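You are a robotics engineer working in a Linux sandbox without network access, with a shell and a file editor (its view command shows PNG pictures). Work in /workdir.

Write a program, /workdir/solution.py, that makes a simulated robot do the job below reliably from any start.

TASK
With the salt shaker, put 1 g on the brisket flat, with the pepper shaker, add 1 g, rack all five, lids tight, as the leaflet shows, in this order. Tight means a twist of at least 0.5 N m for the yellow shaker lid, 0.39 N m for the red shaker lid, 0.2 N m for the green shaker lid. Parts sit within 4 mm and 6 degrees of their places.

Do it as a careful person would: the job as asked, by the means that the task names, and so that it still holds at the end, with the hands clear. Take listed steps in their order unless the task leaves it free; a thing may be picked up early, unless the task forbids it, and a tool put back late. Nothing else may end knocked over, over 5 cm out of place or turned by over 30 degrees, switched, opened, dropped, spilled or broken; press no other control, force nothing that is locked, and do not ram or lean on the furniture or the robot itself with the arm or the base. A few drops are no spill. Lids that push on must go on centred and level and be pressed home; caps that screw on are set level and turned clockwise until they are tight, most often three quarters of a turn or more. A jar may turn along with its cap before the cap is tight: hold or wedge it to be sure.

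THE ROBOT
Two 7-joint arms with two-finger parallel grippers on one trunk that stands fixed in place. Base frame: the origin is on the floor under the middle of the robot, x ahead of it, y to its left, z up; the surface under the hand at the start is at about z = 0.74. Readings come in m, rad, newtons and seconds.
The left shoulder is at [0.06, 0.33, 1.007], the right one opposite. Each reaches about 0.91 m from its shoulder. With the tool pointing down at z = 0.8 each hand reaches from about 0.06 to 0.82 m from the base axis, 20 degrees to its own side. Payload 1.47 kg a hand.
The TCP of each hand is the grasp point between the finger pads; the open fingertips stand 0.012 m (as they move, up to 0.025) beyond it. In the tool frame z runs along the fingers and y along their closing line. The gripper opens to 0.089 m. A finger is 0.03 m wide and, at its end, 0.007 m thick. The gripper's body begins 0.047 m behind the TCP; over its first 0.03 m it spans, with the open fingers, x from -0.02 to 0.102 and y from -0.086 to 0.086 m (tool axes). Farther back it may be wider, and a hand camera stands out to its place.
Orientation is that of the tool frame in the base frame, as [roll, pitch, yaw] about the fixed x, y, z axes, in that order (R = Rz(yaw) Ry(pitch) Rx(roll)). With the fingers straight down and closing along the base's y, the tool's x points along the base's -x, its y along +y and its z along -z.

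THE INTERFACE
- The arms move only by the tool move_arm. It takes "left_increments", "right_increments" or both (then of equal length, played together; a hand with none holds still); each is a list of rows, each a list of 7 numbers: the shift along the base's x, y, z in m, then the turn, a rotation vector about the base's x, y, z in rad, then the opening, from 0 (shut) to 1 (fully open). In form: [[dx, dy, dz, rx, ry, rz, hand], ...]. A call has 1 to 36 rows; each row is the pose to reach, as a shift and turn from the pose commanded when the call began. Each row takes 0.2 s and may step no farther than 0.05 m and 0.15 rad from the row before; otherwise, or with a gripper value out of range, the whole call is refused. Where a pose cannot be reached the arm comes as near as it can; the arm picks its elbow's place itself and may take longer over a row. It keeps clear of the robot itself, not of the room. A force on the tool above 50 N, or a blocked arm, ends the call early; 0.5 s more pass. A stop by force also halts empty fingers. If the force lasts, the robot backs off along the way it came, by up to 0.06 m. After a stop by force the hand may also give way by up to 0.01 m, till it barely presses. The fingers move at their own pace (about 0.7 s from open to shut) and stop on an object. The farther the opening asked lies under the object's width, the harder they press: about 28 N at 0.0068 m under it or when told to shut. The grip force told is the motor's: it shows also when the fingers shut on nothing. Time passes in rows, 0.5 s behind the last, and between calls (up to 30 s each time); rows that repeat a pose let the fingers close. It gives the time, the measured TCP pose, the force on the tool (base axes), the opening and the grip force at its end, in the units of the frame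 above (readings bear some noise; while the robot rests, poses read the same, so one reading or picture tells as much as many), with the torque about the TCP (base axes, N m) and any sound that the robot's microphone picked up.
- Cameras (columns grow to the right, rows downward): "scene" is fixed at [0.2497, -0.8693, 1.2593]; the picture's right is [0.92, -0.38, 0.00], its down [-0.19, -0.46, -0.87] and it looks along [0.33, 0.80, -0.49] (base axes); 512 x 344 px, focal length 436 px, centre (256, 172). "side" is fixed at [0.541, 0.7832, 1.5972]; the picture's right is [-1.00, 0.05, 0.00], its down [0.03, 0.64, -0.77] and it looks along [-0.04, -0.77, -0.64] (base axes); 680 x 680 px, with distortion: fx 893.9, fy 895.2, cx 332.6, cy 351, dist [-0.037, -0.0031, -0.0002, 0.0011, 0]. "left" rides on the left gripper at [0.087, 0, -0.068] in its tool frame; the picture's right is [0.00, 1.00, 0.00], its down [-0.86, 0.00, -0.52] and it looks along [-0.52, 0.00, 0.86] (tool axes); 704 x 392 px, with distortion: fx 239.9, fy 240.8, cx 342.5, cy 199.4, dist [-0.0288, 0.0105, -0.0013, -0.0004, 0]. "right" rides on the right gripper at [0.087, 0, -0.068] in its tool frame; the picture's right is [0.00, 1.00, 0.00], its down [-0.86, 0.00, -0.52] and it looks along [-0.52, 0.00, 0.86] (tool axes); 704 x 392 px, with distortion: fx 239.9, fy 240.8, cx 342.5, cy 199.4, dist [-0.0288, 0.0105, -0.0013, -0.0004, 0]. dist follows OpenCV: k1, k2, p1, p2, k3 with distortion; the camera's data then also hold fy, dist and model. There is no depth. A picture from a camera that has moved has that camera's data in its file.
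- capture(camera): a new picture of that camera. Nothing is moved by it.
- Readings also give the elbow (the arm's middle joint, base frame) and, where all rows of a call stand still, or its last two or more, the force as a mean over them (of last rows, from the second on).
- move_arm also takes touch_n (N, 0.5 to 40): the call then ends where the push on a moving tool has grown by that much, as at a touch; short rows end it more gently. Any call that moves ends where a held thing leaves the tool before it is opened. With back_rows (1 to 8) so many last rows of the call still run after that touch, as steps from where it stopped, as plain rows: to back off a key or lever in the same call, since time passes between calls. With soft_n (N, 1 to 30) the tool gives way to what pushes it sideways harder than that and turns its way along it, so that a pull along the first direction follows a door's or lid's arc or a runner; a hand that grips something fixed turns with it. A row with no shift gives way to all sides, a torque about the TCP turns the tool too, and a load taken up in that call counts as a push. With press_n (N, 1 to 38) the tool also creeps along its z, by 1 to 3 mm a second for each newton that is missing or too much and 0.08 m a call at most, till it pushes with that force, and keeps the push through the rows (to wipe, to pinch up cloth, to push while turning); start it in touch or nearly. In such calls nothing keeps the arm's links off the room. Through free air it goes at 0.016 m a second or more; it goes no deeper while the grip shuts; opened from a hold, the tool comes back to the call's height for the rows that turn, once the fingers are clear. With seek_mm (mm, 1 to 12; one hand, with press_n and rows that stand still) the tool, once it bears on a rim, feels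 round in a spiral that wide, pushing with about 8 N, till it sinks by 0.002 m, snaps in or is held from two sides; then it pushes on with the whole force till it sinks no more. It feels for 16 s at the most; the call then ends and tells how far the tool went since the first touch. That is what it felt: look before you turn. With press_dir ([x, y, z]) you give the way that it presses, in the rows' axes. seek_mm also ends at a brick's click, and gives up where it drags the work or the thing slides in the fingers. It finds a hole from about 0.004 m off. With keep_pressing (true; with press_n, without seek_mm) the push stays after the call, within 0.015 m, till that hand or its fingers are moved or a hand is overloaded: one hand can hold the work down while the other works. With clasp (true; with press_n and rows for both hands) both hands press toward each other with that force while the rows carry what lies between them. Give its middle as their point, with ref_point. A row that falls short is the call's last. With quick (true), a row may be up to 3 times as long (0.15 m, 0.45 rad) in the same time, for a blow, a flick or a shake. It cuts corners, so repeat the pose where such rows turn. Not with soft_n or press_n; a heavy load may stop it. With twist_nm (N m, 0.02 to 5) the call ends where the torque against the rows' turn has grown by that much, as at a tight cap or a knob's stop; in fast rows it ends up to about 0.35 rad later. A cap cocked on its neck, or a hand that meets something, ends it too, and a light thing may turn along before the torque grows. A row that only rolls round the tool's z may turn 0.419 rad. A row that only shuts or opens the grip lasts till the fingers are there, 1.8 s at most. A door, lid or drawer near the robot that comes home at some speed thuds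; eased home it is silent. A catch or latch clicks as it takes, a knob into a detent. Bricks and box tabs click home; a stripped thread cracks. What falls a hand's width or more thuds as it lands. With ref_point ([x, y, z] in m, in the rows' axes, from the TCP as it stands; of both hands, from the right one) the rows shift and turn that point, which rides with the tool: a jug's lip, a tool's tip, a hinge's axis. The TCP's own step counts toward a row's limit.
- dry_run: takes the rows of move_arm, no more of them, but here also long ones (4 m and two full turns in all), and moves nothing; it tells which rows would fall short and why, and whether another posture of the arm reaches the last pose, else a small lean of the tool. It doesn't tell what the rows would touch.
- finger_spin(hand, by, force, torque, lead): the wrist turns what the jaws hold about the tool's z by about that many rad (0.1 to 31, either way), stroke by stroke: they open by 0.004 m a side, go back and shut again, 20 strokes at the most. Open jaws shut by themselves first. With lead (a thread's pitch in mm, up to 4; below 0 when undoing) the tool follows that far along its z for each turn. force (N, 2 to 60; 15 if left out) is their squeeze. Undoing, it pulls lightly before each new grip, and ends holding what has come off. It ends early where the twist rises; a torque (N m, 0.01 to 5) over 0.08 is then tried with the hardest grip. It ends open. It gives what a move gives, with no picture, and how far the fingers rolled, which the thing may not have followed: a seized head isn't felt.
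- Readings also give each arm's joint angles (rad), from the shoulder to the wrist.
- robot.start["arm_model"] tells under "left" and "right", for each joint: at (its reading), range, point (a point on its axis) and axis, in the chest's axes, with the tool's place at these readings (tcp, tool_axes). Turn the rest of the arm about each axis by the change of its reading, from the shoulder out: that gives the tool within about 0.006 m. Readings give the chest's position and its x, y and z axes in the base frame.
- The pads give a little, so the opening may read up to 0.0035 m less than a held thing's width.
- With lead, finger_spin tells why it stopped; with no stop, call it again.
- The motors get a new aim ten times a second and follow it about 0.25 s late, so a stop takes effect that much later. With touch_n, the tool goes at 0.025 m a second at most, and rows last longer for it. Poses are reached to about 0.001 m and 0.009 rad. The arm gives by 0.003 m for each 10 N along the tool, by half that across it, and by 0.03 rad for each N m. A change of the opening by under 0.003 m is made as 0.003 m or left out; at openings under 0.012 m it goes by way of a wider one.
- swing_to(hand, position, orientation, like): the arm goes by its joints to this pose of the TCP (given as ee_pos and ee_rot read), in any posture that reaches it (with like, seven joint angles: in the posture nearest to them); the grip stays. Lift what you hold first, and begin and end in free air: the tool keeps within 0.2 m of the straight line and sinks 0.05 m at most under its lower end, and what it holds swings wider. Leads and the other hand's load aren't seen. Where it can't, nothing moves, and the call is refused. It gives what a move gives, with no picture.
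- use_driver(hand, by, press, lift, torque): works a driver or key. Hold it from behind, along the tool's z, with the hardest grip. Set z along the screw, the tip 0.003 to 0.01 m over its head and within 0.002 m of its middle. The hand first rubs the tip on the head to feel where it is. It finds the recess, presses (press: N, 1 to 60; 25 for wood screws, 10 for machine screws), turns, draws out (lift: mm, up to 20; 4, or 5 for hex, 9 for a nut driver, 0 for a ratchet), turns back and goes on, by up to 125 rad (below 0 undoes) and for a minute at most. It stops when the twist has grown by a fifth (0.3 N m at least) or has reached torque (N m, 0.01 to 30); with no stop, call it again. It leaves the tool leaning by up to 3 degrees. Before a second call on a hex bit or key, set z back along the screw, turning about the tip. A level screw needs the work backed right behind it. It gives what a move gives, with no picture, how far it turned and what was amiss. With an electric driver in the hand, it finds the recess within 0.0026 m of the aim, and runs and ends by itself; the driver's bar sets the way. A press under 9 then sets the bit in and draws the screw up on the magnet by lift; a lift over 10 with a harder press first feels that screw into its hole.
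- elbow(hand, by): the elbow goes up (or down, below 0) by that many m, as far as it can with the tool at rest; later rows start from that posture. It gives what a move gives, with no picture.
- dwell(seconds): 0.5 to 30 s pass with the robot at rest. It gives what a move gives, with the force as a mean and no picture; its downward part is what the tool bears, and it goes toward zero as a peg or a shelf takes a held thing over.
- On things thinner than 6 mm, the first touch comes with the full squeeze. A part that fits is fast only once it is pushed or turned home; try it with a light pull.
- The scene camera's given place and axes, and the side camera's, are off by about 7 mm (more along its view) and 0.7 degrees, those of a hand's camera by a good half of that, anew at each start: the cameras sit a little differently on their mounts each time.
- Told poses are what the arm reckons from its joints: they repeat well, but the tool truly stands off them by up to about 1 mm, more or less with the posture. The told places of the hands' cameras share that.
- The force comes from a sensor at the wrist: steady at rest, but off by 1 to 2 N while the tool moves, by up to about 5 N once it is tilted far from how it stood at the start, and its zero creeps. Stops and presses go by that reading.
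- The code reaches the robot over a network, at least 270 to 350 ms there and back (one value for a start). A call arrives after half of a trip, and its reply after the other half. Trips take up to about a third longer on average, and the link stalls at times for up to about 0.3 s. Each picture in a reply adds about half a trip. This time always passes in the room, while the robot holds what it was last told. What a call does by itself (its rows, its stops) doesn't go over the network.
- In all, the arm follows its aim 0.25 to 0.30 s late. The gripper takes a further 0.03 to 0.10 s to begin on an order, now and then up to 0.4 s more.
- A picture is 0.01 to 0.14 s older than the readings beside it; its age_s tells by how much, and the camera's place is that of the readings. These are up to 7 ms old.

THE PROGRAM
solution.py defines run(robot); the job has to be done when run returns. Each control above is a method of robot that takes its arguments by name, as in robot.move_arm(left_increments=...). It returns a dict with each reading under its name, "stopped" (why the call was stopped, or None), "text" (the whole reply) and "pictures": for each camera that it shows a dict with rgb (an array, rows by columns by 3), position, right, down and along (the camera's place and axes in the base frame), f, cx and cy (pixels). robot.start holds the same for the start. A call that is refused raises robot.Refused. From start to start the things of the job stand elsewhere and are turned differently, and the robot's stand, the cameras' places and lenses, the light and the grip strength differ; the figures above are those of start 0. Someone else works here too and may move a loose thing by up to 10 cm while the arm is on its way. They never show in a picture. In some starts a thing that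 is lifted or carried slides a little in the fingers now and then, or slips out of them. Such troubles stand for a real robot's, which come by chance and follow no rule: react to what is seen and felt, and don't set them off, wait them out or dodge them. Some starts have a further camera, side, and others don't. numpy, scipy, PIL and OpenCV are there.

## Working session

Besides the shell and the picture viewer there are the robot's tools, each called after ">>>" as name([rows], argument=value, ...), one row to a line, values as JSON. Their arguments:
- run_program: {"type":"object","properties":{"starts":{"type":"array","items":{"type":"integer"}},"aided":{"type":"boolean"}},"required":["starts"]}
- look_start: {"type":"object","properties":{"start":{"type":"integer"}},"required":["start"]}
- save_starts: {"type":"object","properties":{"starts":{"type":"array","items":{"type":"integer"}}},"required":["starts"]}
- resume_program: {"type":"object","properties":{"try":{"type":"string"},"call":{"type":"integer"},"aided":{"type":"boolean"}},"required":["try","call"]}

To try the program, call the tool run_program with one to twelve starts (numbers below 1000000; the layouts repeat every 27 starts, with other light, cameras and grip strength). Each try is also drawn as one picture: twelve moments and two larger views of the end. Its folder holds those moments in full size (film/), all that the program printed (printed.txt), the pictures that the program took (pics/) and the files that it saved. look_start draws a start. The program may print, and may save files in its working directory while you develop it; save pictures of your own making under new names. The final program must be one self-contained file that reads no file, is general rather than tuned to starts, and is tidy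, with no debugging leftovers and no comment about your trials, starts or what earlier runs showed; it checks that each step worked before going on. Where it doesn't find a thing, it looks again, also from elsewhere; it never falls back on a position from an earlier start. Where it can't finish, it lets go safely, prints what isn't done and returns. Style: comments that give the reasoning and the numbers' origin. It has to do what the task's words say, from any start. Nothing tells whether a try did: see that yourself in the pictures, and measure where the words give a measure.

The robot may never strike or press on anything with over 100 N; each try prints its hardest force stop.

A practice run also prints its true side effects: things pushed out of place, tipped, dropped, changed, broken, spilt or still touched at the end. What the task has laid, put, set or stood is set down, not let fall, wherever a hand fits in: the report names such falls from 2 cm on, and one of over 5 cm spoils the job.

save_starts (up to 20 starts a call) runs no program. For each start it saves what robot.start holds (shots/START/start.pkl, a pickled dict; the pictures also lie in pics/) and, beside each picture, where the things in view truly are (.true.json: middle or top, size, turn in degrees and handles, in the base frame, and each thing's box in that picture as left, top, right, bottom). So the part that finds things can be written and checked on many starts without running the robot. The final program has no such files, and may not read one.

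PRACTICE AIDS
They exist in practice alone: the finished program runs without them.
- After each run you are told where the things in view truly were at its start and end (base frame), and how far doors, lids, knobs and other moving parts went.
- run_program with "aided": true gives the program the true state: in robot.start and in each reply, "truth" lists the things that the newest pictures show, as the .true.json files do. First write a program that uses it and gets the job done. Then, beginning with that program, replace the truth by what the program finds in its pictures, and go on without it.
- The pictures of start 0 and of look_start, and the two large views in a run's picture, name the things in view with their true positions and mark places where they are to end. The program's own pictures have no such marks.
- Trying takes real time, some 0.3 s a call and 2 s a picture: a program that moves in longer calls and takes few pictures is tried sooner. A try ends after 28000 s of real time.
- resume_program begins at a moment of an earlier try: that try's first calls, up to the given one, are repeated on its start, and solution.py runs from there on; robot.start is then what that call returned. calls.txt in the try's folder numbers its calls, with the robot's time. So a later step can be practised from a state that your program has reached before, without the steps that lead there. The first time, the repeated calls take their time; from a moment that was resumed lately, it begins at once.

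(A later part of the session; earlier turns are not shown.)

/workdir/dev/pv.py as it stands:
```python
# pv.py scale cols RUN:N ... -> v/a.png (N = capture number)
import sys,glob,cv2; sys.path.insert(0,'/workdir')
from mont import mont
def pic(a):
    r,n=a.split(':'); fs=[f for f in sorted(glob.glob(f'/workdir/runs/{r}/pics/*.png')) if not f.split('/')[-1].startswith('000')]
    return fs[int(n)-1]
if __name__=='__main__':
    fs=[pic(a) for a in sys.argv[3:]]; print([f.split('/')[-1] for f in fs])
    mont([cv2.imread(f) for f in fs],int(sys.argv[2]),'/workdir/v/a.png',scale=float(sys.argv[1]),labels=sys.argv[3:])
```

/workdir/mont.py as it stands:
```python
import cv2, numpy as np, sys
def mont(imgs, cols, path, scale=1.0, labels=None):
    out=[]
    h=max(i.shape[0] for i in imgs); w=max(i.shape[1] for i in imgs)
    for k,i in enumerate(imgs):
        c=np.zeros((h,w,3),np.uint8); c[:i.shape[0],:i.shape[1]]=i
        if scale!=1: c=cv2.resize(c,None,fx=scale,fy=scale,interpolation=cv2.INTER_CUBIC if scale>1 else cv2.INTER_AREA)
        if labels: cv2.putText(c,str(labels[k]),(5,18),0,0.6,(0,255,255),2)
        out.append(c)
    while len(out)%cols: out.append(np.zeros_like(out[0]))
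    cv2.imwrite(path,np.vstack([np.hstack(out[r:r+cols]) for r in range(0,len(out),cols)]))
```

>>> run_program(starts=[125,152,179,206,233,260,108,113,117,124,126,127], aided=true)

```text
start 125: the program ran to its end; ended at 437 s after 203 calls; force stops 0; side effects: none; picture: runs/029_start125/film.png
truly, at the start (base frame, m): salt shaker middle [0.546, -0.113, 0.787], turned -54.0 degrees; brisket flat middle [0.624, -0.424, 0.761]; pepper shaker middle [0.356, -0.155, 0.787], turned 124.0 degrees; spice caddy middle [0.69, -0.164, 0.757], turned -85.0 degrees; garlic shaker middle [0.442, -0.018, 0.79], turned -162.0 degrees; paprika shaker middle [0.678, 0.017, 0.79], turned 11.0 degrees; thyme shaker middle [0.652, 0.199, 0.79], turned 91.0 degrees; white shaker lid middle [0.522, -0.013, 0.748], turned -73.0 degrees; black shaker lid middle [0.582, 0.113, 0.748], turned -105.0 degrees; yellow shaker lid middle [0.77, 0.111, 0.748], turned -95.0 degrees; red shaker lid middle [0.674, 0.126, 0.748], turned -96.0 degrees; green shaker lid middle [0.77, 0.028, 0.748], turned -90.0 degrees; skewer crown middle [0.615, 0.33, 0.757], turned -90.0 degrees; steel skewer middle [0.715, 0.256, 0.818], turned -90.0 degrees; steel skewer middle [0.715, 0.318, 0.818], turned -90.0 degrees; small sheet pan middle [0.631, -0.422, 0.749], turned -90.0 degrees
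truly, at the end (base frame, m): salt shaker middle [0.546, -0.113, 0.787], turned -54.0 degrees; brisket flat middle [0.624, -0.424, 0.761]; pepper shaker middle [0.36, -0.156, 0.787], turned 134.0 degrees; spice caddy middle [0.69, -0.164, 0.757], turned -85.0 degrees; garlic shaker middle [0.442, -0.018, 0.79], turned -162.0 degrees; paprika shaker middle [0.678, 0.017, 0.79], turned 11.0 degrees; thyme shaker middle [0.652, 0.199, 0.79], turned 91.0 degrees; white shaker lid middle [0.522, -0.013, 0.748], turned -73.0 degrees; black shaker lid middle [0.582, 0.113, 0.748], turned -105.0 degrees; yellow shaker lid middle [0.77, 0.111, 0.748], turned -95.0 degrees; red shaker lid middle [0.674, 0.126, 0.748], turned -96.0 degrees; green shaker lid middle [0.77, 0.028, 0.748], turned -90.0 degrees; skewer pan middle [0.613, 0.53, 0.752], turned -90.0 degrees; small sheet pan middle [0.631, -0.422, 0.749], turned -90.0 degrees
CRASH ~~~~~~~~~~~~^^
Refused: it found no way there; nothing moved

start 152: the program ran to its end; ended at 903 s after 395 calls; force stops 0; side effects: none; picture: runs/029_start152/film.png
truly, at the start (base frame, m): salt shaker middle [0.546, -0.113, 0.787], turned -54.0 degrees; brisket flat middle [0.624, -0.424, 0.761]; pepper shaker middle [0.356, -0.155, 0.787], turned 124.0 degrees; spice caddy middle [0.69, -0.164, 0.757], turned -85.0 degrees; garlic shaker middle [0.442, -0.018, 0.79], turned -162.0 degrees; paprika shaker middle [0.678, 0.017, 0.79], turned 11.0 degrees; thyme shaker middle [0.652, 0.199, 0.79], turned 91.0 degrees; white shaker lid middle [0.522, -0.013, 0.748], turned -73.0 degrees; black shaker lid middle [0.582, 0.113, 0.748], turned -105.0 degrees; yellow shaker lid middle [0.77, 0.111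, 0.748], turned -95.0 degrees; red shaker lid middle [0.674, 0.126, 0.748], turned -96.0 degrees; green shaker lid middle [0.77, 0.028, 0.748], turned -90.0 degrees; skewer crown middle [0.615, 0.33, 0.757], turned -90.0 degrees; steel skewer middle [0.715, 0.256, 0.818], turned -90.0 degrees; steel skewer middle [0.715, 0.318, 0.818], turned -90.0 degrees
truly, at the end (base frame, m): salt shaker middle [0.546, -0.113, 0.787], turned -54.0 degrees; brisket flat middle [0.624, -0.424, 0.761]; pepper shaker middle [0.362, -0.163, 0.787], turned 134.0 degrees; spice caddy middle [0.69, -0.164, 0.757], turned -85.0 degrees; garlic shaker middle [0.442, -0.018, 0.79], turned -162.0 degrees; paprika shaker middle [0.678, 0.017, 0.79], turned 11.0 degrees; thyme shaker middle [0.652, 0.199, 0.79], turned 91.0 degrees; white shaker lid middle [0.522, -0.013, 0.748], turned -73.0 degrees; black shaker lid middle [0.582, 0.113, 0.748], turned -105.0 degrees; yellow shaker lid middle [0.77, 0.111, 0.748], turned -95.0 degrees; red shaker lid middle [0.674, 0.126, 0.748], turned -96.0 degrees; green shaker lid middle [0.77, 0.028, 0.748], turned -90.0 degrees; zucchini slice middle [0.598, 0.68, 0.76], turned 7.0 degrees; skewer pan middle [0.613, 0.53, 0.752], turned -90.0 degrees; small sheet pan middle [0.631, -0.422, 0.749], turned -90.0 degrees

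start 179: the program ran to its end; ended at 872 s after 395 calls; force stops 0; side effects: none; picture: runs/029_start179/film.png
truly, at the start (base frame, m): salt shaker middle [0.546, -0.113, 0.787], turned -54.0 degrees; brisket flat middle [0.624, -0.424, 0.761]; pepper shaker middle [0.356, -0.155, 0.787], turned 124.0 degrees; spice caddy middle [0.69, -0.164, 0.757], turned -85.0 degrees; garlic shaker middle [0.442, -0.018, 0.79], turned -162.0 degrees; paprika shaker middle [0.678, 0.017, 0.79], turned 11.0 degrees; thyme shaker middle [0.652, 0.199, 0.79], turned 91.0 degrees; white shaker lid middle [0.522, -0.013, 0.748], turned -73.0 degrees; black shaker lid middle [0.582, 0.113, 0.748], turned -105.0 degrees; yellow shaker lid middle [0.77, 0.111, 0.748], turned -95.0 degrees; red shaker lid middle [0.674, 0.126, 0.748], turned -96.0 degrees; green shaker lid middle [0.77, 0.028, 0.748], turned -90.0 degrees; zucchini slice middle [0.598, 0.68, 0.76], turned 7.0 degrees; skewer pan middle [0.613, 0.53, 0.752], turned -90.0 degrees; small sheet pan middle [0.631, -0.422, 0.749], turned -90.0 degrees
truly, at the end (base frame, m): salt shaker middle [0.546, -0.113, 0.787], turned -54.0 degrees; brisket flat middle [0.624, -0.424, 0.761]; pepper shaker middle [0.363, -0.161, 0.787], turned 135.0 degrees; spice caddy middle [0.69, -0.164, 0.757], turned -85.0 degrees; garlic shaker middle [0.442, -0.018, 0.79], turned -162.0 degrees; paprika shaker middle [0.678, 0.017, 0.79], turned 11.0 degrees; thyme shaker middle [0.652, 0.199, 0.79], turned 91.0 degrees; white shaker lid middle [0.522, -0.013, 0.748], turned -73.0 degrees; black shaker lid middle [0.582, 0.113, 0.748], turned -105.0 degrees; yellow shaker lid middle [0.77, 0.111, 0.748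], turned -95.0 degrees; red shaker lid middle [0.674, 0.126, 0.748], turned -96.0 degrees; green shaker lid middle [0.77, 0.028, 0.748], turned -90.0 degrees; skewer pan middle [0.613, 0.53, 0.752], turned -90.0 degrees; small sheet pan middle [0.631, -0.422, 0.749], turned -90.0 degrees

start 206: the program ran to its end; ended at 865 s after 395 calls; force stops 0; side effects: none; picture: runs/029_start206/film.png
truly, at the start (base frame, m): salt shaker middle [0.546, -0.113, 0.787], turned -54.0 degrees; brisket flat middle [0.624, -0.424, 0.761]; pepper shaker middle [0.356, -0.155, 0.787], turned 124.0 degrees; spice caddy middle [0.69, -0.164, 0.757], turned -85.0 degrees; garlic shaker middle [0.442, -0.018, 0.79], turned -162.0 degrees; paprika shaker middle [0.678, 0.017, 0.79], turned 11.0 degrees; thyme shaker middle [0.652, 0.199, 0.79], turned 91.0 degrees; white shaker lid middle [0.522, -0.013, 0.748], turned -73.0 degrees; black shaker lid middle [0.582, 0.113, 0.748], turned -105.0 degrees; yellow shaker lid middle [0.77, 0.111, 0.748], turned -95.0 degrees; red shaker lid middle [0.674, 0.126, 0.748], turned -96.0 degrees; green shaker lid middle [0.77, 0.028, 0.748], turned -90.0 degrees; skewer crown middle [0.615, 0.33, 0.757], turned -90.0 degrees; steel skewer middle [0.715, 0.256, 0.818], turned -90.0 degrees; steel skewer middle [0.715, 0.318, 0.818], turned -90.0 degrees; steel skewer middle [0.715, 0.38, 0.818], turned -90.0 degrees
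truly, at the end (base frame, m): salt shaker middle [0.546, -0.113, 0.787], turned -54.0 degrees; brisket flat middle [0.624, -0.424, 0.761]; pepper shaker middle [0.361, -0.165, 0.787], turned 134.0 degrees; spice caddy middle [0.69, -0.164, 0.757], turned -85.0 degrees; garlic shaker middle [0.442, -0.018, 0.79], turned -162.0 degrees; paprika shaker middle [0.678, 0.017, 0.79], turned 11.0 degrees; thyme shaker middle [0.652, 0.199, 0.79], turned 91.0 degrees; white shaker lid middle [0.522, -0.013, 0.748], turned -73.0 degrees; black shaker lid middle [0.582, 0.113, 0.748], turned -105.0 degrees; yellow shaker lid middle [0.77, 0.111, 0.748], turned -95.0 degrees; red shaker lid middle [0.674, 0.126, 0.748], turned -96.0 degrees; green shaker lid middle [0.77, 0.028, 0.748], turned -90.0 degrees; zucchini slice middle [0.598, 0.68, 0.76], turned 7.0 degrees; skewer pan middle [0.613, 0.53, 0.752], turned -90.0 degrees; small sheet pan middle [0.631, -0.422, 0.749], turned -90.0 degrees

start 233: the program ran to its end; ended at 888 s after 395 calls; force stops 0; side effects: none; picture: runs/029_start233/film.png
truly, at the start (base frame, m): salt shaker middle [0.546, -0.113, 0.787], turned -54.0 degrees; brisket flat middle [0.624, -0.424, 0.761]; pepper shaker middle [0.356, -0.155, 0.787], turned 124.0 degrees; spice caddy middle [0.69, -0.164, 0.757], turned -85.0 degrees; garlic shaker middle [0.442, -0.018, 0.79], turned -162.0 degrees; paprika shaker middle [0.678, 0.017, 0.79], turned 11.0 degrees; thyme shaker middle [0.652, 0.199, 0.79], turned 91.0 degrees; white shaker lid middle [0.522, -0.013, 0.748], turned -73.0 degrees; black shaker lid middle [0.582, 0.113, 0.748], turned -105.0 degrees; yellow shaker lid middle [0.77, 0.111,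 0.748], turned -95.0 degrees; red shaker lid middle [0.674, 0.126, 0.748], turned -96.0 degrees; green shaker lid middle [0.77, 0.028, 0.748], turned -90.0 degrees; skewer crown middle [0.615, 0.33, 0.757], turned -90.0 degrees; steel skewer middle [0.715, 0.256, 0.818], turned -90.0 degrees; steel skewer middle [0.715, 0.318, 0.818], turned -90.0 degrees; steel skewer middle [0.715, 0.38, 0.818], turned -90.0 degrees
truly, at the end (base frame, m): salt shaker middle [0.546, -0.113, 0.787], turned -54.0 degrees; brisket flat middle [0.624, -0.424, 0.761]; pepper shaker middle [0.365, -0.165, 0.787], turned 134.0 degrees; spice caddy middle [0.69, -0.164, 0.757], turned -85.0 degrees; garlic shaker middle [0.442, -0.018, 0.79], turned -162.0 degrees; paprika shaker middle [0.678, 0.017, 0.79], turned 11.0 degrees; thyme shaker middle [0.652, 0.199, 0.79], turned 91.0 degrees; white shaker lid middle [0.522, -0.013, 0.748], turned -73.0 degrees; black shaker lid middle [0.582, 0.113, 0.748], turned -105.0 degrees; yellow shaker lid middle [0.77, 0.111, 0.748], turned -95.0 degrees; red shaker lid middle [0.674, 0.126, 0.748], turned -96.0 degrees; green shaker lid middle [0.77, 0.028, 0.748], turned -90.0 degrees; zucchini slice middle [0.598, 0.68, 0.76], turned 7.0 degrees; skewer pan middle [0.613, 0.53, 0.752], turned -90.0 degrees; small sheet pan middle [0.631, -0.422, 0.749], turned -90.0 degrees

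start 260: the program ran to its end; ended at 300 s after 142 calls; force stops 0; side effects: none; picture: runs/029_start260/film.png
truly, at the start (base frame, m): salt shaker middle [0.546, -0.113, 0.787], turned -54.0 degrees; brisket flat middle [0.624, -0.424, 0.761]; pepper shaker middle [0.356, -0.155, 0.787], turned 124.0 degrees; spice caddy middle [0.69, -0.164, 0.757], turned -85.0 degrees; garlic shaker middle [0.442, -0.018, 0.79], turned -162.0 degrees; paprika shaker middle [0.678, 0.017, 0.79], turned 11.0 degrees; thyme shaker middle [0.652, 0.199, 0.79], turned 91.0 degrees; white shaker lid middle [0.522, -0.013, 0.748], turned -73.0 degrees; black shaker lid middle [0.582, 0.113, 0.748], turned -105.0 degrees; yellow shaker lid middle [0.77, 0.111, 0.748], turned -95.0 degrees; red shaker lid middle [0.674, 0.126, 0.748], turned -96.0 degrees; green shaker lid middle [0.77, 0.028, 0.748], turned -90.0 degrees; zucchini slice middle [0.598, 0.68, 0.76], turned 7.0 degrees; skewer pan middle [0.613, 0.53, 0.752], turned -90.0 degrees; white prep board middle [0.635, 0.755, 0.744], turned -90.0 degrees; onion slice middle [0.745, 0.68, 0.761], turned 41.0 degrees
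truly, at the end (base frame, m): salt shaker middle [0.546, -0.113, 0.787], turned -54.0 degrees; brisket flat middle [0.624, -0.424, 0.761]; pepper shaker middle [0.359, -0.16, 0.787], turned 135.0 degrees; spice caddy middle [0.69, -0.164, 0.757], turned -85.0 degrees; garlic shaker middle [0.442, -0.018, 0.79], turned -162.0 degrees; paprika shaker middle [0.678, 0.017, 0.79], turned 11.0 degrees; thyme shaker middle [0.652, 0.199, 0.79], turned 91.0 degrees; white shaker lid middle [0.522, -0.013, 0.748], turned -73.0 degrees; black shaker lid middle [0.582, 0.113, 0.748], turned -105.0 degrees; yellow shaker lid middle [0.77, 0.111, 0.748], turned -95.0 degrees; red shaker lid middle [0.674, 0.126, 0.748], turned -96.0 degrees; green shaker lid middle [0.77, 0.028, 0.748], turned -90.0 degrees; skewer pan middle [0.613, 0.53, 0.752], turned -90.0 degrees; small sheet pan middle [0.631, -0.422, 0.749], turned -90.0 degrees
CRASH ~~~~~~~~~~~~^^
Refused: it found no way there; nothing moved

start 108: the program ran to its end; ended at 862 s after 399 calls; force stops 0; side effects: none; picture: runs/029_start108/film.png
truly, at the start (base frame, m): salt shaker middle [0.45, -0.261, 0.787], turned 135.0 degrees; brisket flat middle [0.555, -0.491, 0.761]; pepper shaker middle [0.537, -0.258, 0.787], turned 74.0 degrees; spice caddy middle [0.682, -0.221, 0.757], turned -99.0 degrees; garlic shaker middle [0.472, -0.127, 0.79], turned -164.0 degrees; paprika shaker middle [0.669, -0.034, 0.79], turned 176.0 degrees; thyme shaker middle [0.631, 0.137, 0.79], turned 157.0 degrees; white shaker lid middle [0.462, -0.021, 0.748], turned -75.0 degrees; black shaker lid middle [0.554, 0.075, 0.748], turned -86.0 degrees; yellow shaker lid middle [0.772, 0.112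, 0.748], turned -88.0 degrees; red shaker lid middle [0.698, 0.059, 0.748], turned -106.0 degrees; green shaker lid middle [0.743, -0.019, 0.748], turned -89.0 degrees; small sheet pan middle [0.563, -0.491, 0.749], turned -99.0 degrees; zucchini slice middle [0.598, 0.63, 0.76], turned 7.0 degrees; skewer pan middle [0.613, 0.48, 0.752], turned -90.0 degrees
truly, at the end (base frame, m): salt shaker middle [0.458, -0.263, 0.788], turned 131.0 degrees; brisket flat middle [0.555, -0.49, 0.766]; pepper shaker middle [0.537, -0.258, 0.787], turned 74.0 degrees; spice caddy middle [0.682, -0.221, 0.757], turned -99.0 degrees; garlic shaker middle [0.472, -0.127, 0.79], turned -164.0 degrees; paprika shaker middle [0.669, -0.034, 0.79], turned 176.0 degrees; thyme shaker middle [0.631, 0.137, 0.79], turned 157.0 degrees; white shaker lid middle [0.462, -0.021, 0.748], turned -75.0 degrees; black shaker lid middle [0.554, 0.075, 0.748], turned -86.0 degrees; yellow shaker lid middle [0.772, 0.112, 0.748], turned -88.0 degrees; red shaker lid middle [0.698, 0.059, 0.748], turned -106.0 degrees; green shaker lid middle [0.743, -0.019, 0.748], turned -89.0 degrees; small sheet pan middle [0.563, -0.491, 0.749], turned -99.0 degrees; zucchini slice middle [0.598, 0.63, 0.76], turned 7.0 degrees; skewer pan middle [0.613, 0.48, 0.752], turned -90.0 degrees; white prep board middle [0.635, 0.705, 0.744], turned -90.0 degrees

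start 113: the program ran to its end; ended at 905 s after 415 calls; force stops 0; side effects: none; picture: runs/029_start113/film.png
truly, at the start (base frame, m): salt shaker middle [0.586, -0.112, 0.787], turned -36.0 degrees; brisket flat middle [0.661, -0.391, 0.761]; pepper shaker middle [0.49, -0.039, 0.787], turned -128.0 degrees; spice caddy middle [0.728, -0.114, 0.757], turned -98.0 degrees; garlic shaker middle [0.495, 0.121, 0.79], turned -98.0 degrees; paprika shaker middle [0.486, -0.125, 0.79], turned -33.0 degrees; thyme shaker middle [0.686, 0.28, 0.79], turned -20.0 degrees; white shaker lid middle [0.58, 0.075, 0.748], turned -90.0 degrees; black shaker lid middle [0.63, 0.16, 0.748], turned -90.0 degrees; yellow shaker lid middle [0.738, 0.057, 0.748], turned -108.0 degrees; red shaker lid middle [0.716, 0.156, 0.748], turned -91.0 degrees; green shaker lid middle [0.82, 0.122, 0.748], turned -86.0 degrees; skewer crown middle [0.665, 0.38, 0.757], turned -90.0 degrees; small sheet pan middle [0.669, -0.389, 0.749], turned -91.0 degrees
truly, at the end (base frame, m): salt shaker middle [0.467, -0.249, 0.787], turned -92.0 degrees; brisket flat middle [0.661, -0.389, 0.763]; pepper shaker middle [0.49, -0.039, 0.787], turned -128.0 degrees; spice caddy middle [0.728, -0.114, 0.757], turned -98.0 degrees; garlic shaker middle [0.495, 0.121, 0.79], turned -98.0 degrees; paprika shaker middle [0.486, -0.125, 0.79], turned -33.0 degrees; thyme shaker middle [0.686, 0.28, 0.79], turned -20.0 degrees; white shaker lid middle [0.58, 0.075, 0.748], turned -90.0 degrees; black shaker lid middle [0.63, 0.16, 0.748], turned -90.0 degrees; yellow shaker lid middle [0.738, 0.057, 0.748], turned -108.0 degrees; red shaker lid middle [0.716, 0.156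, 0.748], turned -91.0 degrees; green shaker lid middle [0.82, 0.122, 0.748], turned -86.0 degrees; small sheet pan middle [0.668, -0.389, 0.749], turned -91.0 degrees; skewer pan middle [0.663, 0.58, 0.752], turned -90.0 degrees

start 117: the program ran to its end; ended at 909 s after 415 calls; force stops 0; side effects: none; picture: runs/029_start117/film.png
truly, at the start (base frame, m): salt shaker middle [0.502, -0.04, 0.787], turned 37.0 degrees; brisket flat middle [0.615, -0.344, 0.761]; pepper shaker middle [0.465, -0.162, 0.787], turned 49.0 degrees; spice caddy middle [0.693, -0.052, 0.757], turned -94.0 degrees; garlic shaker middle [0.454, 0.052, 0.79], turned -116.0 degrees; paprika shaker middle [0.672, 0.171, 0.79], turned -125.0 degrees; thyme shaker middle [0.787, 0.297, 0.79], turned -18.0 degrees; white shaker lid middle [0.575, 0.113, 0.748], turned -100.0 degrees; black shaker lid middle [0.517, 0.198, 0.748], turned -77.0 degrees; yellow shaker lid middle [0.745, 0.21, 0.748], turned -90.0 degrees; red shaker lid middle [0.662, 0.239, 0.748], turned -79.0 degrees; green shaker lid middle [0.836, 0.144, 0.748], turned -84.0 degrees; small sheet pan middle [0.623, -0.343, 0.749], turned -93.0 degrees; skewer crown middle [0.615, 0.43, 0.757], turned -90.0 degrees; steel skewer middle [0.715, 0.356, 0.818], turned -90.0 degrees; steel skewer middle [0.715, 0.418, 0.818], turned -90.0 degrees
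truly, at the end (base frame, m): salt shaker middle [0.5, -0.048, 0.787], turned 48.0 degrees; brisket flat middle [0.614, -0.341, 0.766]; pepper shaker middle [0.465, -0.162, 0.787], turned 49.0 degrees; spice caddy middle [0.693, -0.052, 0.757], turned -94.0 degrees; garlic shaker middle [0.454, 0.052, 0.79], turned -116.0 degrees; paprika shaker middle [0.672, 0.171, 0.79], turned -125.0 degrees; thyme shaker middle [0.787, 0.297, 0.79], turned -18.0 degrees; white shaker lid middle [0.575, 0.113, 0.748], turned -100.0 degrees; black shaker lid middle [0.517, 0.198, 0.748], turned -77.0 degrees; yellow shaker lid middle [0.745, 0.21, 0.748], turned -90.0 degrees; red shaker lid middle [0.662, 0.239, 0.748], turned -79.0 degrees; green shaker lid middle [0.836, 0.144, 0.748], turned -84.0 degrees; small sheet pan middle [0.623, -0.343, 0.749], turned -93.0 degrees; skewer crown middle [0.615, 0.43, 0.757], turned -90.0 degrees; skewer pan middle [0.613, 0.63, 0.752], turned -90.0 degrees; leaflet middle [0.894, -0.126, 0.873], turned -91.0 degrees

start 124: the program ran to its end; ended at 1571 s after 803 calls; force stops 0; side effects: none; picture: runs/029_start124/film.png
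truly, at the start (base frame, m): salt shaker middle [0.412, -0.064, 0.787], turned 3.0 degrees; brisket flat middle [0.661, -0.404, 0.761]; pepper shaker middle [0.466, -0.318, 0.787], turned -159.0 degrees; spice caddy middle [0.69, -0.114, 0.757], turned -108.0 degrees; garlic shaker middle [0.566, 0.234, 0.79], turned -104.0 degrees; paprika shaker middle [0.532, -0.169, 0.79], turned 176.0 degrees; thyme shaker middle [0.876, 0.157, 0.79], turned 151.0 degrees; white shaker lid middle [0.534, 0.011, 0.748], turned -114.0 degrees; black shaker lid middle [0.546, 0.1, 0.748], turned -83.0 degrees; yellow shaker lid middle [0.687, 0.075, 0.748], turned -116.0 degrees; red shaker lid middle [0.667, 0.167, 0.748], turned -82.0 degrees; green shaker lid middle [0.804, 0.073, 0.748], turned -81.0 degrees; skewer pan middle [0.663, 0.58, 0.752], turned -90.0 degrees; zucchini slice middle [0.648, 0.73, 0.76], turned 7.0 degrees; skewer crown middle [0.665, 0.38, 0.757], turned -90.0 degrees; white prep board middle [0.685, 0.805, 0.744], turned -90.0 degrees
truly, at the end (base frame, m): salt shaker middle [0.374, -0.103, 0.765], turned -50.0 degrees; brisket flat middle [0.661, -0.404, 0.761]; pepper shaker middle [0.466, -0.318, 0.787], turned -159.0 degrees; spice caddy middle [0.69, -0.114, 0.757], turned -108.0 degrees; garlic shaker middle [0.566, 0.234, 0.79], turned -104.0 degrees; paprika shaker middle [0.532, -0.169, 0.79], turned 176.0 degrees; thyme shaker middle [0.876, 0.157, 0.79], turned 151.0 degrees; white shaker lid middle [0.534, 0.011, 0.748], turned -114.0 degrees; black shaker lid middle [0.546, 0.1, 0.748], turned -83.0 degrees; yellow shaker lid middle [0.687, 0.075, 0.748], turned -116.0 degrees; red shaker lid middle [0.667, 0.167, 0.748],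 turned -82.0 degrees; green shaker lid middle [0.804, 0.073, 0.748], turned -81.0 degrees; small sheet pan middle [0.669, -0.402, 0.749], turned -85.0 degrees; skewer pan middle [0.663, 0.58, 0.752], turned -90.0 degrees

start 126: the program ran to its end; ended at 856 s after 399 calls; force stops 0; side effects: none; picture: runs/029_start126/film.png
truly, at the start (base frame, m): salt shaker middle [0.479, -0.113, 0.787], turned 6.0 degrees; brisket flat middle [0.632, -0.335, 0.761]; pepper shaker middle [0.499, 0.069, 0.787], turned -123.0 degrees; spice caddy middle [0.677, -0.083, 0.757], turned -86.0 degrees; garlic shaker middle [0.647, 0.311, 0.79], turned 144.0 degrees; paprika shaker middle [0.413, 0.172, 0.79], turned 159.0 degrees; thyme shaker middle [0.387, 0.023, 0.79], turned 124.0 degrees; white shaker lid middle [0.618, 0.115, 0.748], turned -99.0 degrees; black shaker lid middle [0.532, 0.243, 0.748], turned -83.0 degrees; yellow shaker lid middle [0.737, 0.259, 0.748], turned -72.0 degrees; red shaker lid middle [0.646, 0.197, 0.748], turned -97.0 degrees; green shaker lid middle [0.753, 0.132, 0.748], turned -99.0 degrees; small sheet pan middle [0.64, -0.334, 0.749], turned -92.0 degrees; skewer crown middle [0.615, 0.43, 0.757], turned -90.0 degrees; steel skewer middle [0.715, 0.356, 0.818], turned -90.0 degrees
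truly, at the end (base frame, m): salt shaker middle [0.515, -0.118, 0.789], turned -4.0 degrees; brisket flat middle [0.636, -0.335, 0.771]; pepper shaker middle [0.499, 0.069, 0.787], turned -123.0 degrees; spice caddy middle [0.677, -0.083, 0.757], turned -86.0 degrees; garlic shaker middle [0.647, 0.311, 0.79], turned 144.0 degrees; paprika shaker middle [0.413, 0.172, 0.79], turned 159.0 degrees; thyme shaker middle [0.387, 0.023, 0.79], turned 124.0 degrees; white shaker lid middle [0.618, 0.115, 0.748], turned -99.0 degrees; black shaker lid middle [0.532, 0.243, 0.748], turned -83.0 degrees; yellow shaker lid middle [0.737, 0.259, 0.748], turned -72.0 degrees; red shaker lid middle [0.646, 0.197, 0.748], turned -97.0 degrees; green shaker lid middle [0.753, 0.132, 0.748], turned -99.0 degrees; small sheet pan middle [0.643, -0.336, 0.749], turned -102.0 degrees; skewer crown middle [0.615, 0.43, 0.757], turned -90.0 degrees; skewer pan middle [0.613, 0.63, 0.752], turned -90.0 degrees; leaflet middle [0.898, -0.096, 0.873], turned -90.0 degrees

start 127: the program ran to its end; ended at 864 s after 409 calls; force stops 0; side effects: none; picture: runs/029_start127/film.png
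truly, at the start (base frame, m): salt shaker middle [0.404, -0.257, 0.787], turned 177.0 degrees; brisket flat middle [0.625, -0.422, 0.761]; pepper shaker middle [0.605, 0.032, 0.787], turned -122.0 degrees; spice caddy middle [0.677, -0.163, 0.757], turned -93.0 degrees; garlic shaker middle [0.461, -0.126, 0.79], turned 27.0 degrees; paprika shaker middle [0.434, 0.034, 0.79], turned 0.0 degrees; thyme shaker middle [0.774, 0.099, 0.79], turned 154.0 degrees; white shaker lid middle [0.519, -0.011, 0.748], turned -100.0 degrees; black shaker lid middle [0.564, 0.108, 0.748], turned -88.0 degrees; yellow shaker lid middle [0.735, 0.189, 0.748], turned -81.0 degrees; red shaker lid middle [0.65, 0.156, 0.748], turned -90.0 degrees; green shaker lid middle [0.716, 0.005, 0.748], turned -96.0 degrees; skewer crown middle [0.615, 0.33, 0.757], turned -90.0 degrees; steel skewer middle [0.715, 0.256, 0.818], turned -90.0 degrees; steel skewer middle [0.715, 0.318, 0.818], turned -90.0 degrees; small sheet pan middle [0.633, -0.42, 0.749], turned -83.0 degrees
truly, at the end (base frame, m): salt shaker middle [0.405, -0.255, 0.787], turned -167.0 degrees; brisket flat middle [0.625, -0.422, 0.761]; pepper shaker middle [0.605, 0.032, 0.787], turned -122.0 degrees; spice caddy middle [0.677, -0.163, 0.757], turned -93.0 degrees; garlic shaker middle [0.461, -0.126, 0.79], turned 27.0 degrees; paprika shaker middle [0.434, 0.034, 0.79], turned 0.0 degrees; thyme shaker middle [0.774, 0.099, 0.79], turned 154.0 degrees; white shaker lid middle [0.519, -0.011, 0.748], turned -100.0 degrees; black shaker lid middle [0.564, 0.108, 0.748], turned -88.0 degrees; yellow shaker lid middle [0.735, 0.189, 0.748], turned -81.0 degrees; red shaker lid middle [0.65, 0.156, 0.748],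 turned -90.0 degrees; green shaker lid middle [0.716, 0.005, 0.748], turned -96.0 degrees; small sheet pan middle [0.633, -0.42, 0.749], turned -83.0 degrees; zucchini slice middle [0.598, 0.68, 0.76], turned 7.0 degrees; skewer pan middle [0.613, 0.53, 0.752], turned -90.0 degrees
```

```bash
cd /workdir; for d in runs/029_*; do echo $d; grep DOSE $d/log.txt | grep -v "closeup\|shaken\|colour" | sed 's/\[.*\]//' | cut -c1-160; done; grep "DOSE weights" runs/029_start126/log.txt runs/029_start108/log.txt | cut -c1-300; grep "DOSE closeup" runs/029_start126/log.txt | tr '\n' ' '
```

```text
runs/029_start108
DOSE weights  mean 1.8054 se 0.0328 wall 288
DOSE weights  mean 1.4546 se 0.042 wall 1635
runs/029_start113
DOSE weights  mean 1.7808 se 0.0825 wall 406
DOSE weights  mean 1.5967 se 0.0591 wall 2674
runs/029_start117
DOSE weights  mean 1.7688 se 0.0447 wall 403
DOSE weights  mean 1.6925 se 0.0368 wall 4160
runs/029_start124
DOSE weights  mean 1.8438 se 0.0493 wall 294
DOSE trouble the salt shaker slipped out of the fingers
DOSE trouble the salt shaker is not where it was
DOSE trouble the salt shaker is not where it was
DOSE trouble the salt shaker is not where it was
DOSE trouble the salt shaker is not where it was
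DOSE trouble the salt shaker is not where it was
runs/029_start125
DOSE weights  mean 1.0412 se 0.0336 wall 283
runs/029_start126
DOSE weights  mean 1.8171 se 0.0224 wall 288
DOSE weights  mean 1.5921 se 0.0469 wall 1624
runs/029_start127
DOSE weights  mean 1.8096 se 0.018 wall 279
DOSE weights  mean 1.7267 se 0.0523 wall 1499
runs/029_start152
DOSE weights  mean 1.0212 se 0.0426 wall 285
DOSE weights  mean 0.9762 se 0.028 wall 1851
runs/029_start179
DOSE weights  mean 1.06 se 0.0269 wall 277
DOSE weights  mean 1.0179 se 0.0129 wall 1818
runs/029_start206
DOSE weights  mean 1.0679 se 0.0172 wall 278
DOSE weights  mean 1.0021 se 0.0182 wall 1824
runs/029_start233
DOSE weights  mean 1.0379 se 0.0395 wall 282
DOSE weights  mean 1.0321 se 0.0382 wall 1602
runs/029_start260
DOSE weights  mean 1.0133 se 0.042 wall 286
runs/029_start126/log.txt:DOSE weights [1.72, 1.5, 1.84, 1.96, 1.73, 1.9, 1.95, 1.89, 1.73, 1.92, 1.7, 1.81, 1.85, 1.9, 1.82, 1.78, 1.92, 1.76, 1.79, 1.85, 1.65, 1.95, 1.89, 1.8] mean 1.8171 se 0.0224 wall 288
runs/029_start126/log.txt:DOSE weights [1.83, 1.79, 1.54, 1.74, 1.76, 1.9, 1.77, 1.39, 1.71, 1.43, 1.74, 1.67, 1.51, 1.04, 1.58, 1.48, 1.41, 1.47, 1.71, 1.94, 1.44, 1.72, 1.58, 1.06] mean 1.5921 se 0.0469 wall 1624
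runs/029_start108/log.txt:DOSE weights [1.95, 1.81, 1.91, 1.55, 2.03, 1.9, 1.86, 1.77, 1.89, 1.89, 1.75, 1.92, 1.69, 1.93, 1.43, 1.96, 1.86, 1.94, 1.68, 1.76, 1.45, 1.91, 1.63, 1.86] mean 1.8054 se 0.0328 wall 288
runs/029_start108/log.txt:DOSE weights [1.32, 1.39, 1.4, 0.96, 1.0, 1.53, 1.32, 1.64, 1.56, 1.42, 1.71, 1.53, 1.1, 1.38, 1.63, 1.61, 1.66, 1.39, 1.53, 1.68, 1.4, 1.53, 1.68, 1.54] mean 1.4546 se 0.042 wall 1635
DOSE closeup 15 DOSE closeup 16 DOSE closeup 21 DOSE closeup 22 DOSE closeup 27 DOSE closeup 28 DOSE closeup 33 DOSE closeup 34 DOSE closeup 39 DOSE closeup 40 
```

```bash
cd /workdir; python3 dev/pv.py 0.75 3 029_start126:22 029_start126:28 029_start126:34 029_start126:39 029_start126:40 029_start127:40 029_start206:22 029_start206:28 029_start206:34 029_start206:39 029_start206:40 029_start117:44; grep "DOSE closeup" runs/029_start{206,117,127}/log.txt | awk '{printf "%s ",$3}'
```

```text
['212_right.png', '247_right.png', '280_right.png', '336_right.png', '339_right.png', '350_right.png', '213_right.png', '248_right.png', '281_right.png', '333_right.png', '337_right.png', '356_right.png']
15 16 21 22 27 28 33 34 39 40 19 20 25 26 31 32 37 38 43 44 15 16 21 22 27 28 33 34 39 40 
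```

View /workdir/v/a.png

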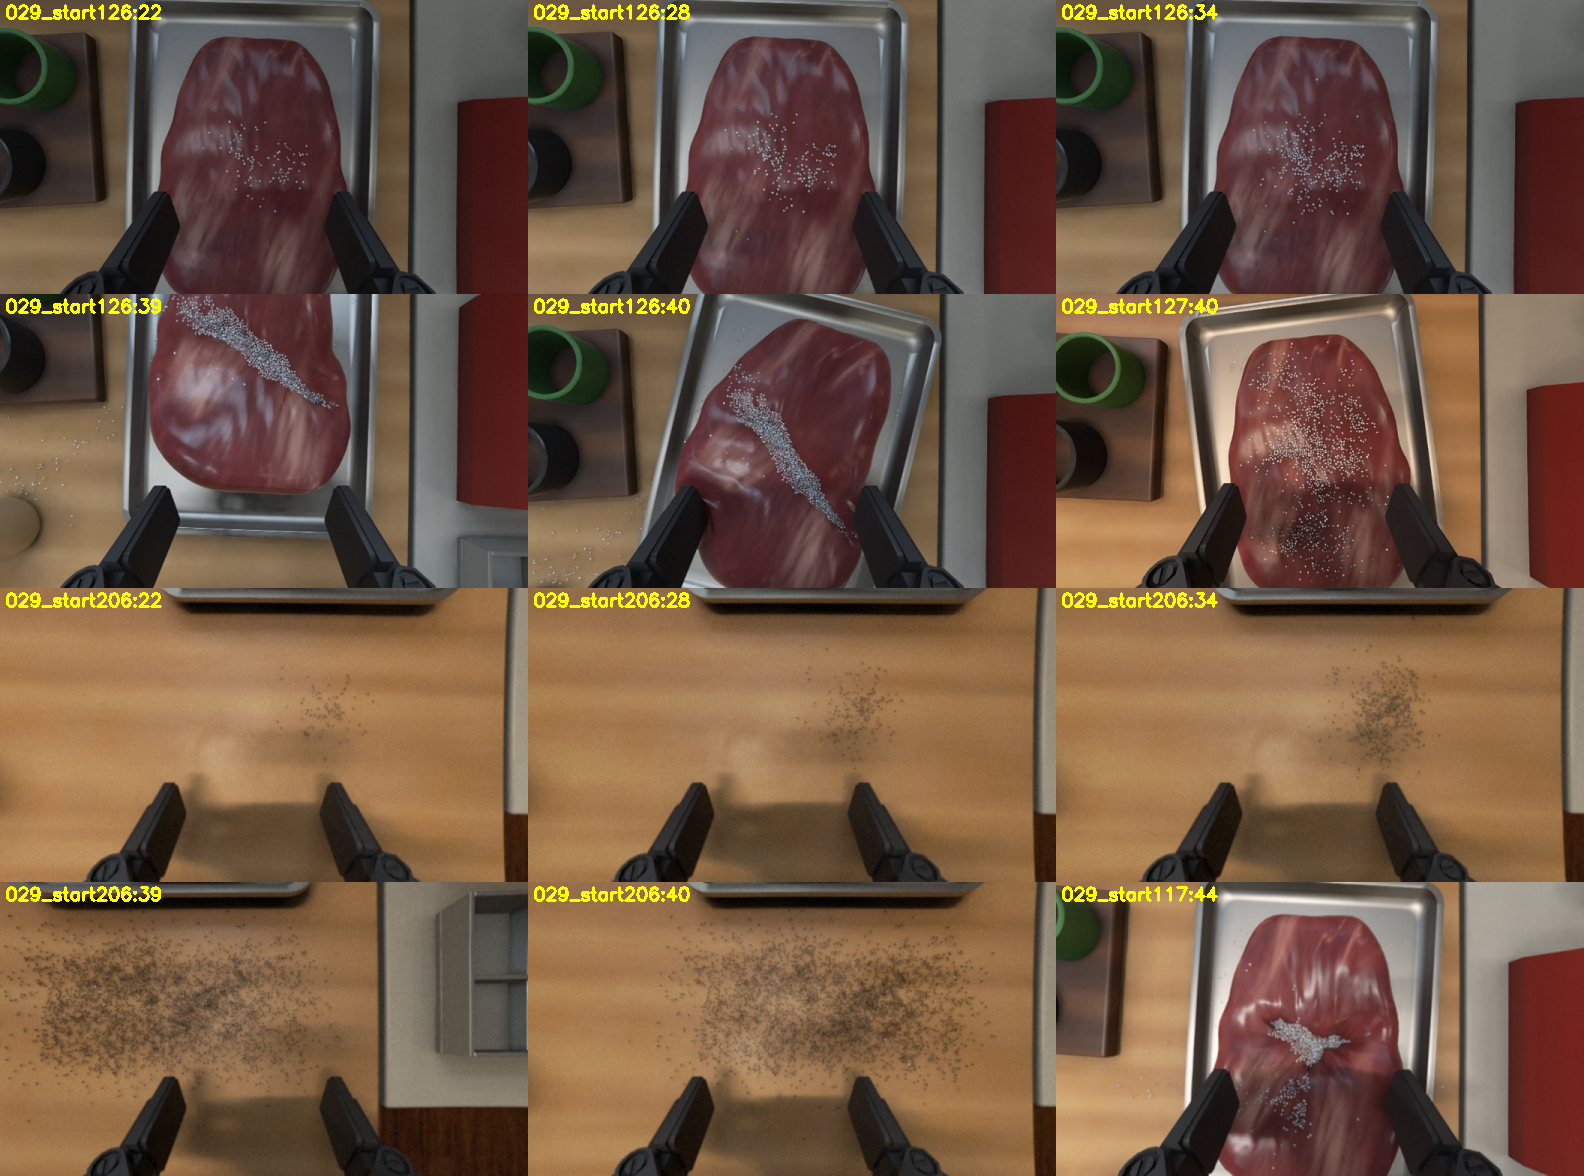

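```bash
cd /workdir; for s in 126 117; do awk '/DOSE shaken 1 /{f=1} f' runs/029_start$s/log.txt | grep -n "quick\|shaken\|closeup\|capture" | cut -c1-150 | head -28; done; ls runs/029_start126/film
```

```text
1:DOSE shaken 1 0 wall 619
7:  229 capture right #32
16:  237 capture right #33
17:DOSE closeup 33
20:  240 capture right #34
21:DOSE closeup 34
29:  244 capture right #35
32:  246 capture right #36
38:  250 capture right #37
45:  256 move r n16 t545.0 p[603.0,-391.2,919.8] F[0.3,-0.2,-2.2] M[-0.01,0.02,0.02] w48.8 {'quick': True}   
47:  258 move r n16 t550.5 p[628.2,-391.4,920.0] F[0.1,0.0,-2.3] M[-0.05,-0.01,0.03] w48.8 {'quick': True}   
49:  260 move r n16 t556.0 p[653.0,-392.2,920.1] F[0.1,-0.2,-2.2] M[-0.02,-0.01,0.05] w48.8 {'quick': True}   
51:  262 move r n16 t561.6 p[677.3,-390.7,920.1] F[0.0,-0.1,-2.4] M[-0.05,-0.02,0.05] w49.1 {'quick': True}   
53:  264 move r n16 t567.2 p[703.6,-391.5,919.4] F[0.2,0.4,-2.7] M[-0.09,-0.03,-0.01] w49.1 {'quick': True}   
55:  266 move r n16 t572.6 p[722.4,-391.1,920.4] F[0.3,-0.1,-2.4] M[-0.05,-0.01,0.02] w49.1 {'quick': True}   
57:  268 move r n16 t578.4 p[723.1,-355.6,920.5] F[0.2,-0.2,-2.2] M[-0.03,0.0,0.04] w49.1 {'quick': True}   
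59:  270 move r n16 t584.1 p[702.8,-355.3,919.8] F[-0.1,-0.1,-2.5] M[-0.07,-0.02,0.05] w49.1 {'quick': True}   
61:  272 move r n16 t589.6 p[677.7,-354.8,919.7] F[0.3,-0.2,-2.5] M[-0.07,-0.02,0.02] w49.1 {'quick': True}   
63:  274 move r n16 t595.2 p[652.6,-355.3,920.1] F[0.3,-0.3,-2.3] M[-0.05,-0.01,0.02] w49.1 {'quick': True}   
65:  276 move r n16 t600.7 p[628.3,-355.8,920.0] F[0.3,-0.2,-2.3] M[-0.03,0.0,-0.01] w49.1 {'quick': True}   
67:  278 move r n16 t606.2 p[603.3,-354.9,920.6] F[0.1,-0.1,-2.5] M[-0.07,-0.02,0.02] w49.1 {'quick': True}   
69:DOSE shaken 12 0 wall 1011
75:  284 capture right #38
84:  292 capture right #39
85:DOSE closeup 39
88:  295 capture right #40
89:DOSE closeup 40
96:  299 capture right #41
1:DOSE shaken 1 0 wall 735
7:  245 capture right #36
16:  253 capture right #37
17:DOSE closeup 37
20:  256 capture right #38
21:DOSE closeup 38
29:  260 capture right #39
32:  262 capture right #40
38:  266 capture right #41
45:  272 move r n16 t593.6 p[582.3,-401.7,919.7] F[0.1,-0.8,-2.9] M[-0.1,-0.06,0.06] w50.4 {'quick': True}   
47:  274 move r n16 t599.2 p[607.1,-400.6,920.4] F[0.4,-0.9,-3.0] M[-0.12,-0.06,0.03] w50.4 {'quick': True}   
49:  276 move r n16 t604.9 p[632.5,-400.2,920.0] F[0.4,-0.6,-2.9] M[-0.11,-0.05,0.01] w50.4 {'quick': True}   
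51:  278 move r n16 t610.5 p[656.4,-400.3,920.3] F[0.2,-0.7,-2.9] M[-0.11,-0.06,0.04] w50.4 {'quick': True}   
53:  280 move r n16 t616.0 p[682.4,-400.5,919.2] F[0.2,-0.7,-3.0] M[-0.13,-0.06,0.05] w50.4 {'quick': True}   
55:  282 move r n16 t621.4 p[702.5,-400.5,920.2] F[0.5,-0.7,-3.3] M[-0.17,-0.08,0.01] w50.4 {'quick': True}   
57:  284 move r n16 t627.1 p[701.8,-364.1,920.0] F[0.3,-0.7,-3.3] M[-0.16,-0.08,0.04] w50.4 {'quick': True}   
59:  286 move r n16 t632.7 p[682.5,-364.2,920.2] F[0.2,-0.7,-3.1] M[-0.15,-0.07,0.04] w50.4 {'quick': True}   
61:  288 move r n16 t638.4 p[657.3,-364.8,919.6] F[0.1,-0.8,-3.1] M[-0.15,-0.08,0.06] w50.4 {'quick': True}   
63:  290 move r n16 t644.0 p[632.2,-364.6,920.7] F[0.2,-0.9,-3.4] M[-0.17,-0.09,0.05] w50.4 {'quick': True}   
65:  292 move r n16 t649.6 p[607.1,-364.6,920.0] F[0.2,-1.0,-3.0] M[-0.12,-0.06,0.06] w50.4 {'quick': True}   
67:  294 move r n16 t655.2 p[581.8,-365.0,919.8] F[0.3,-1.0,-3.1] M[-0.13,-0.07,0.04] w50.4 {'quick': True}   
69:DOSE shaken 12 0 wall 1110
75:  300 capture right #42
84:  308 capture right #43
85:DOSE closeup 43
88:  311 capture right #44
89:DOSE closeup 44
96:  315 capture right #45
00_0s.png
01_28s.png
02_85s.png
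03_111s.png
04_159s.png
05_200s.png
06_277s.png
07_353s.png
08_491s.png
09_615s.png
10_800s.png
11_856s.png
```

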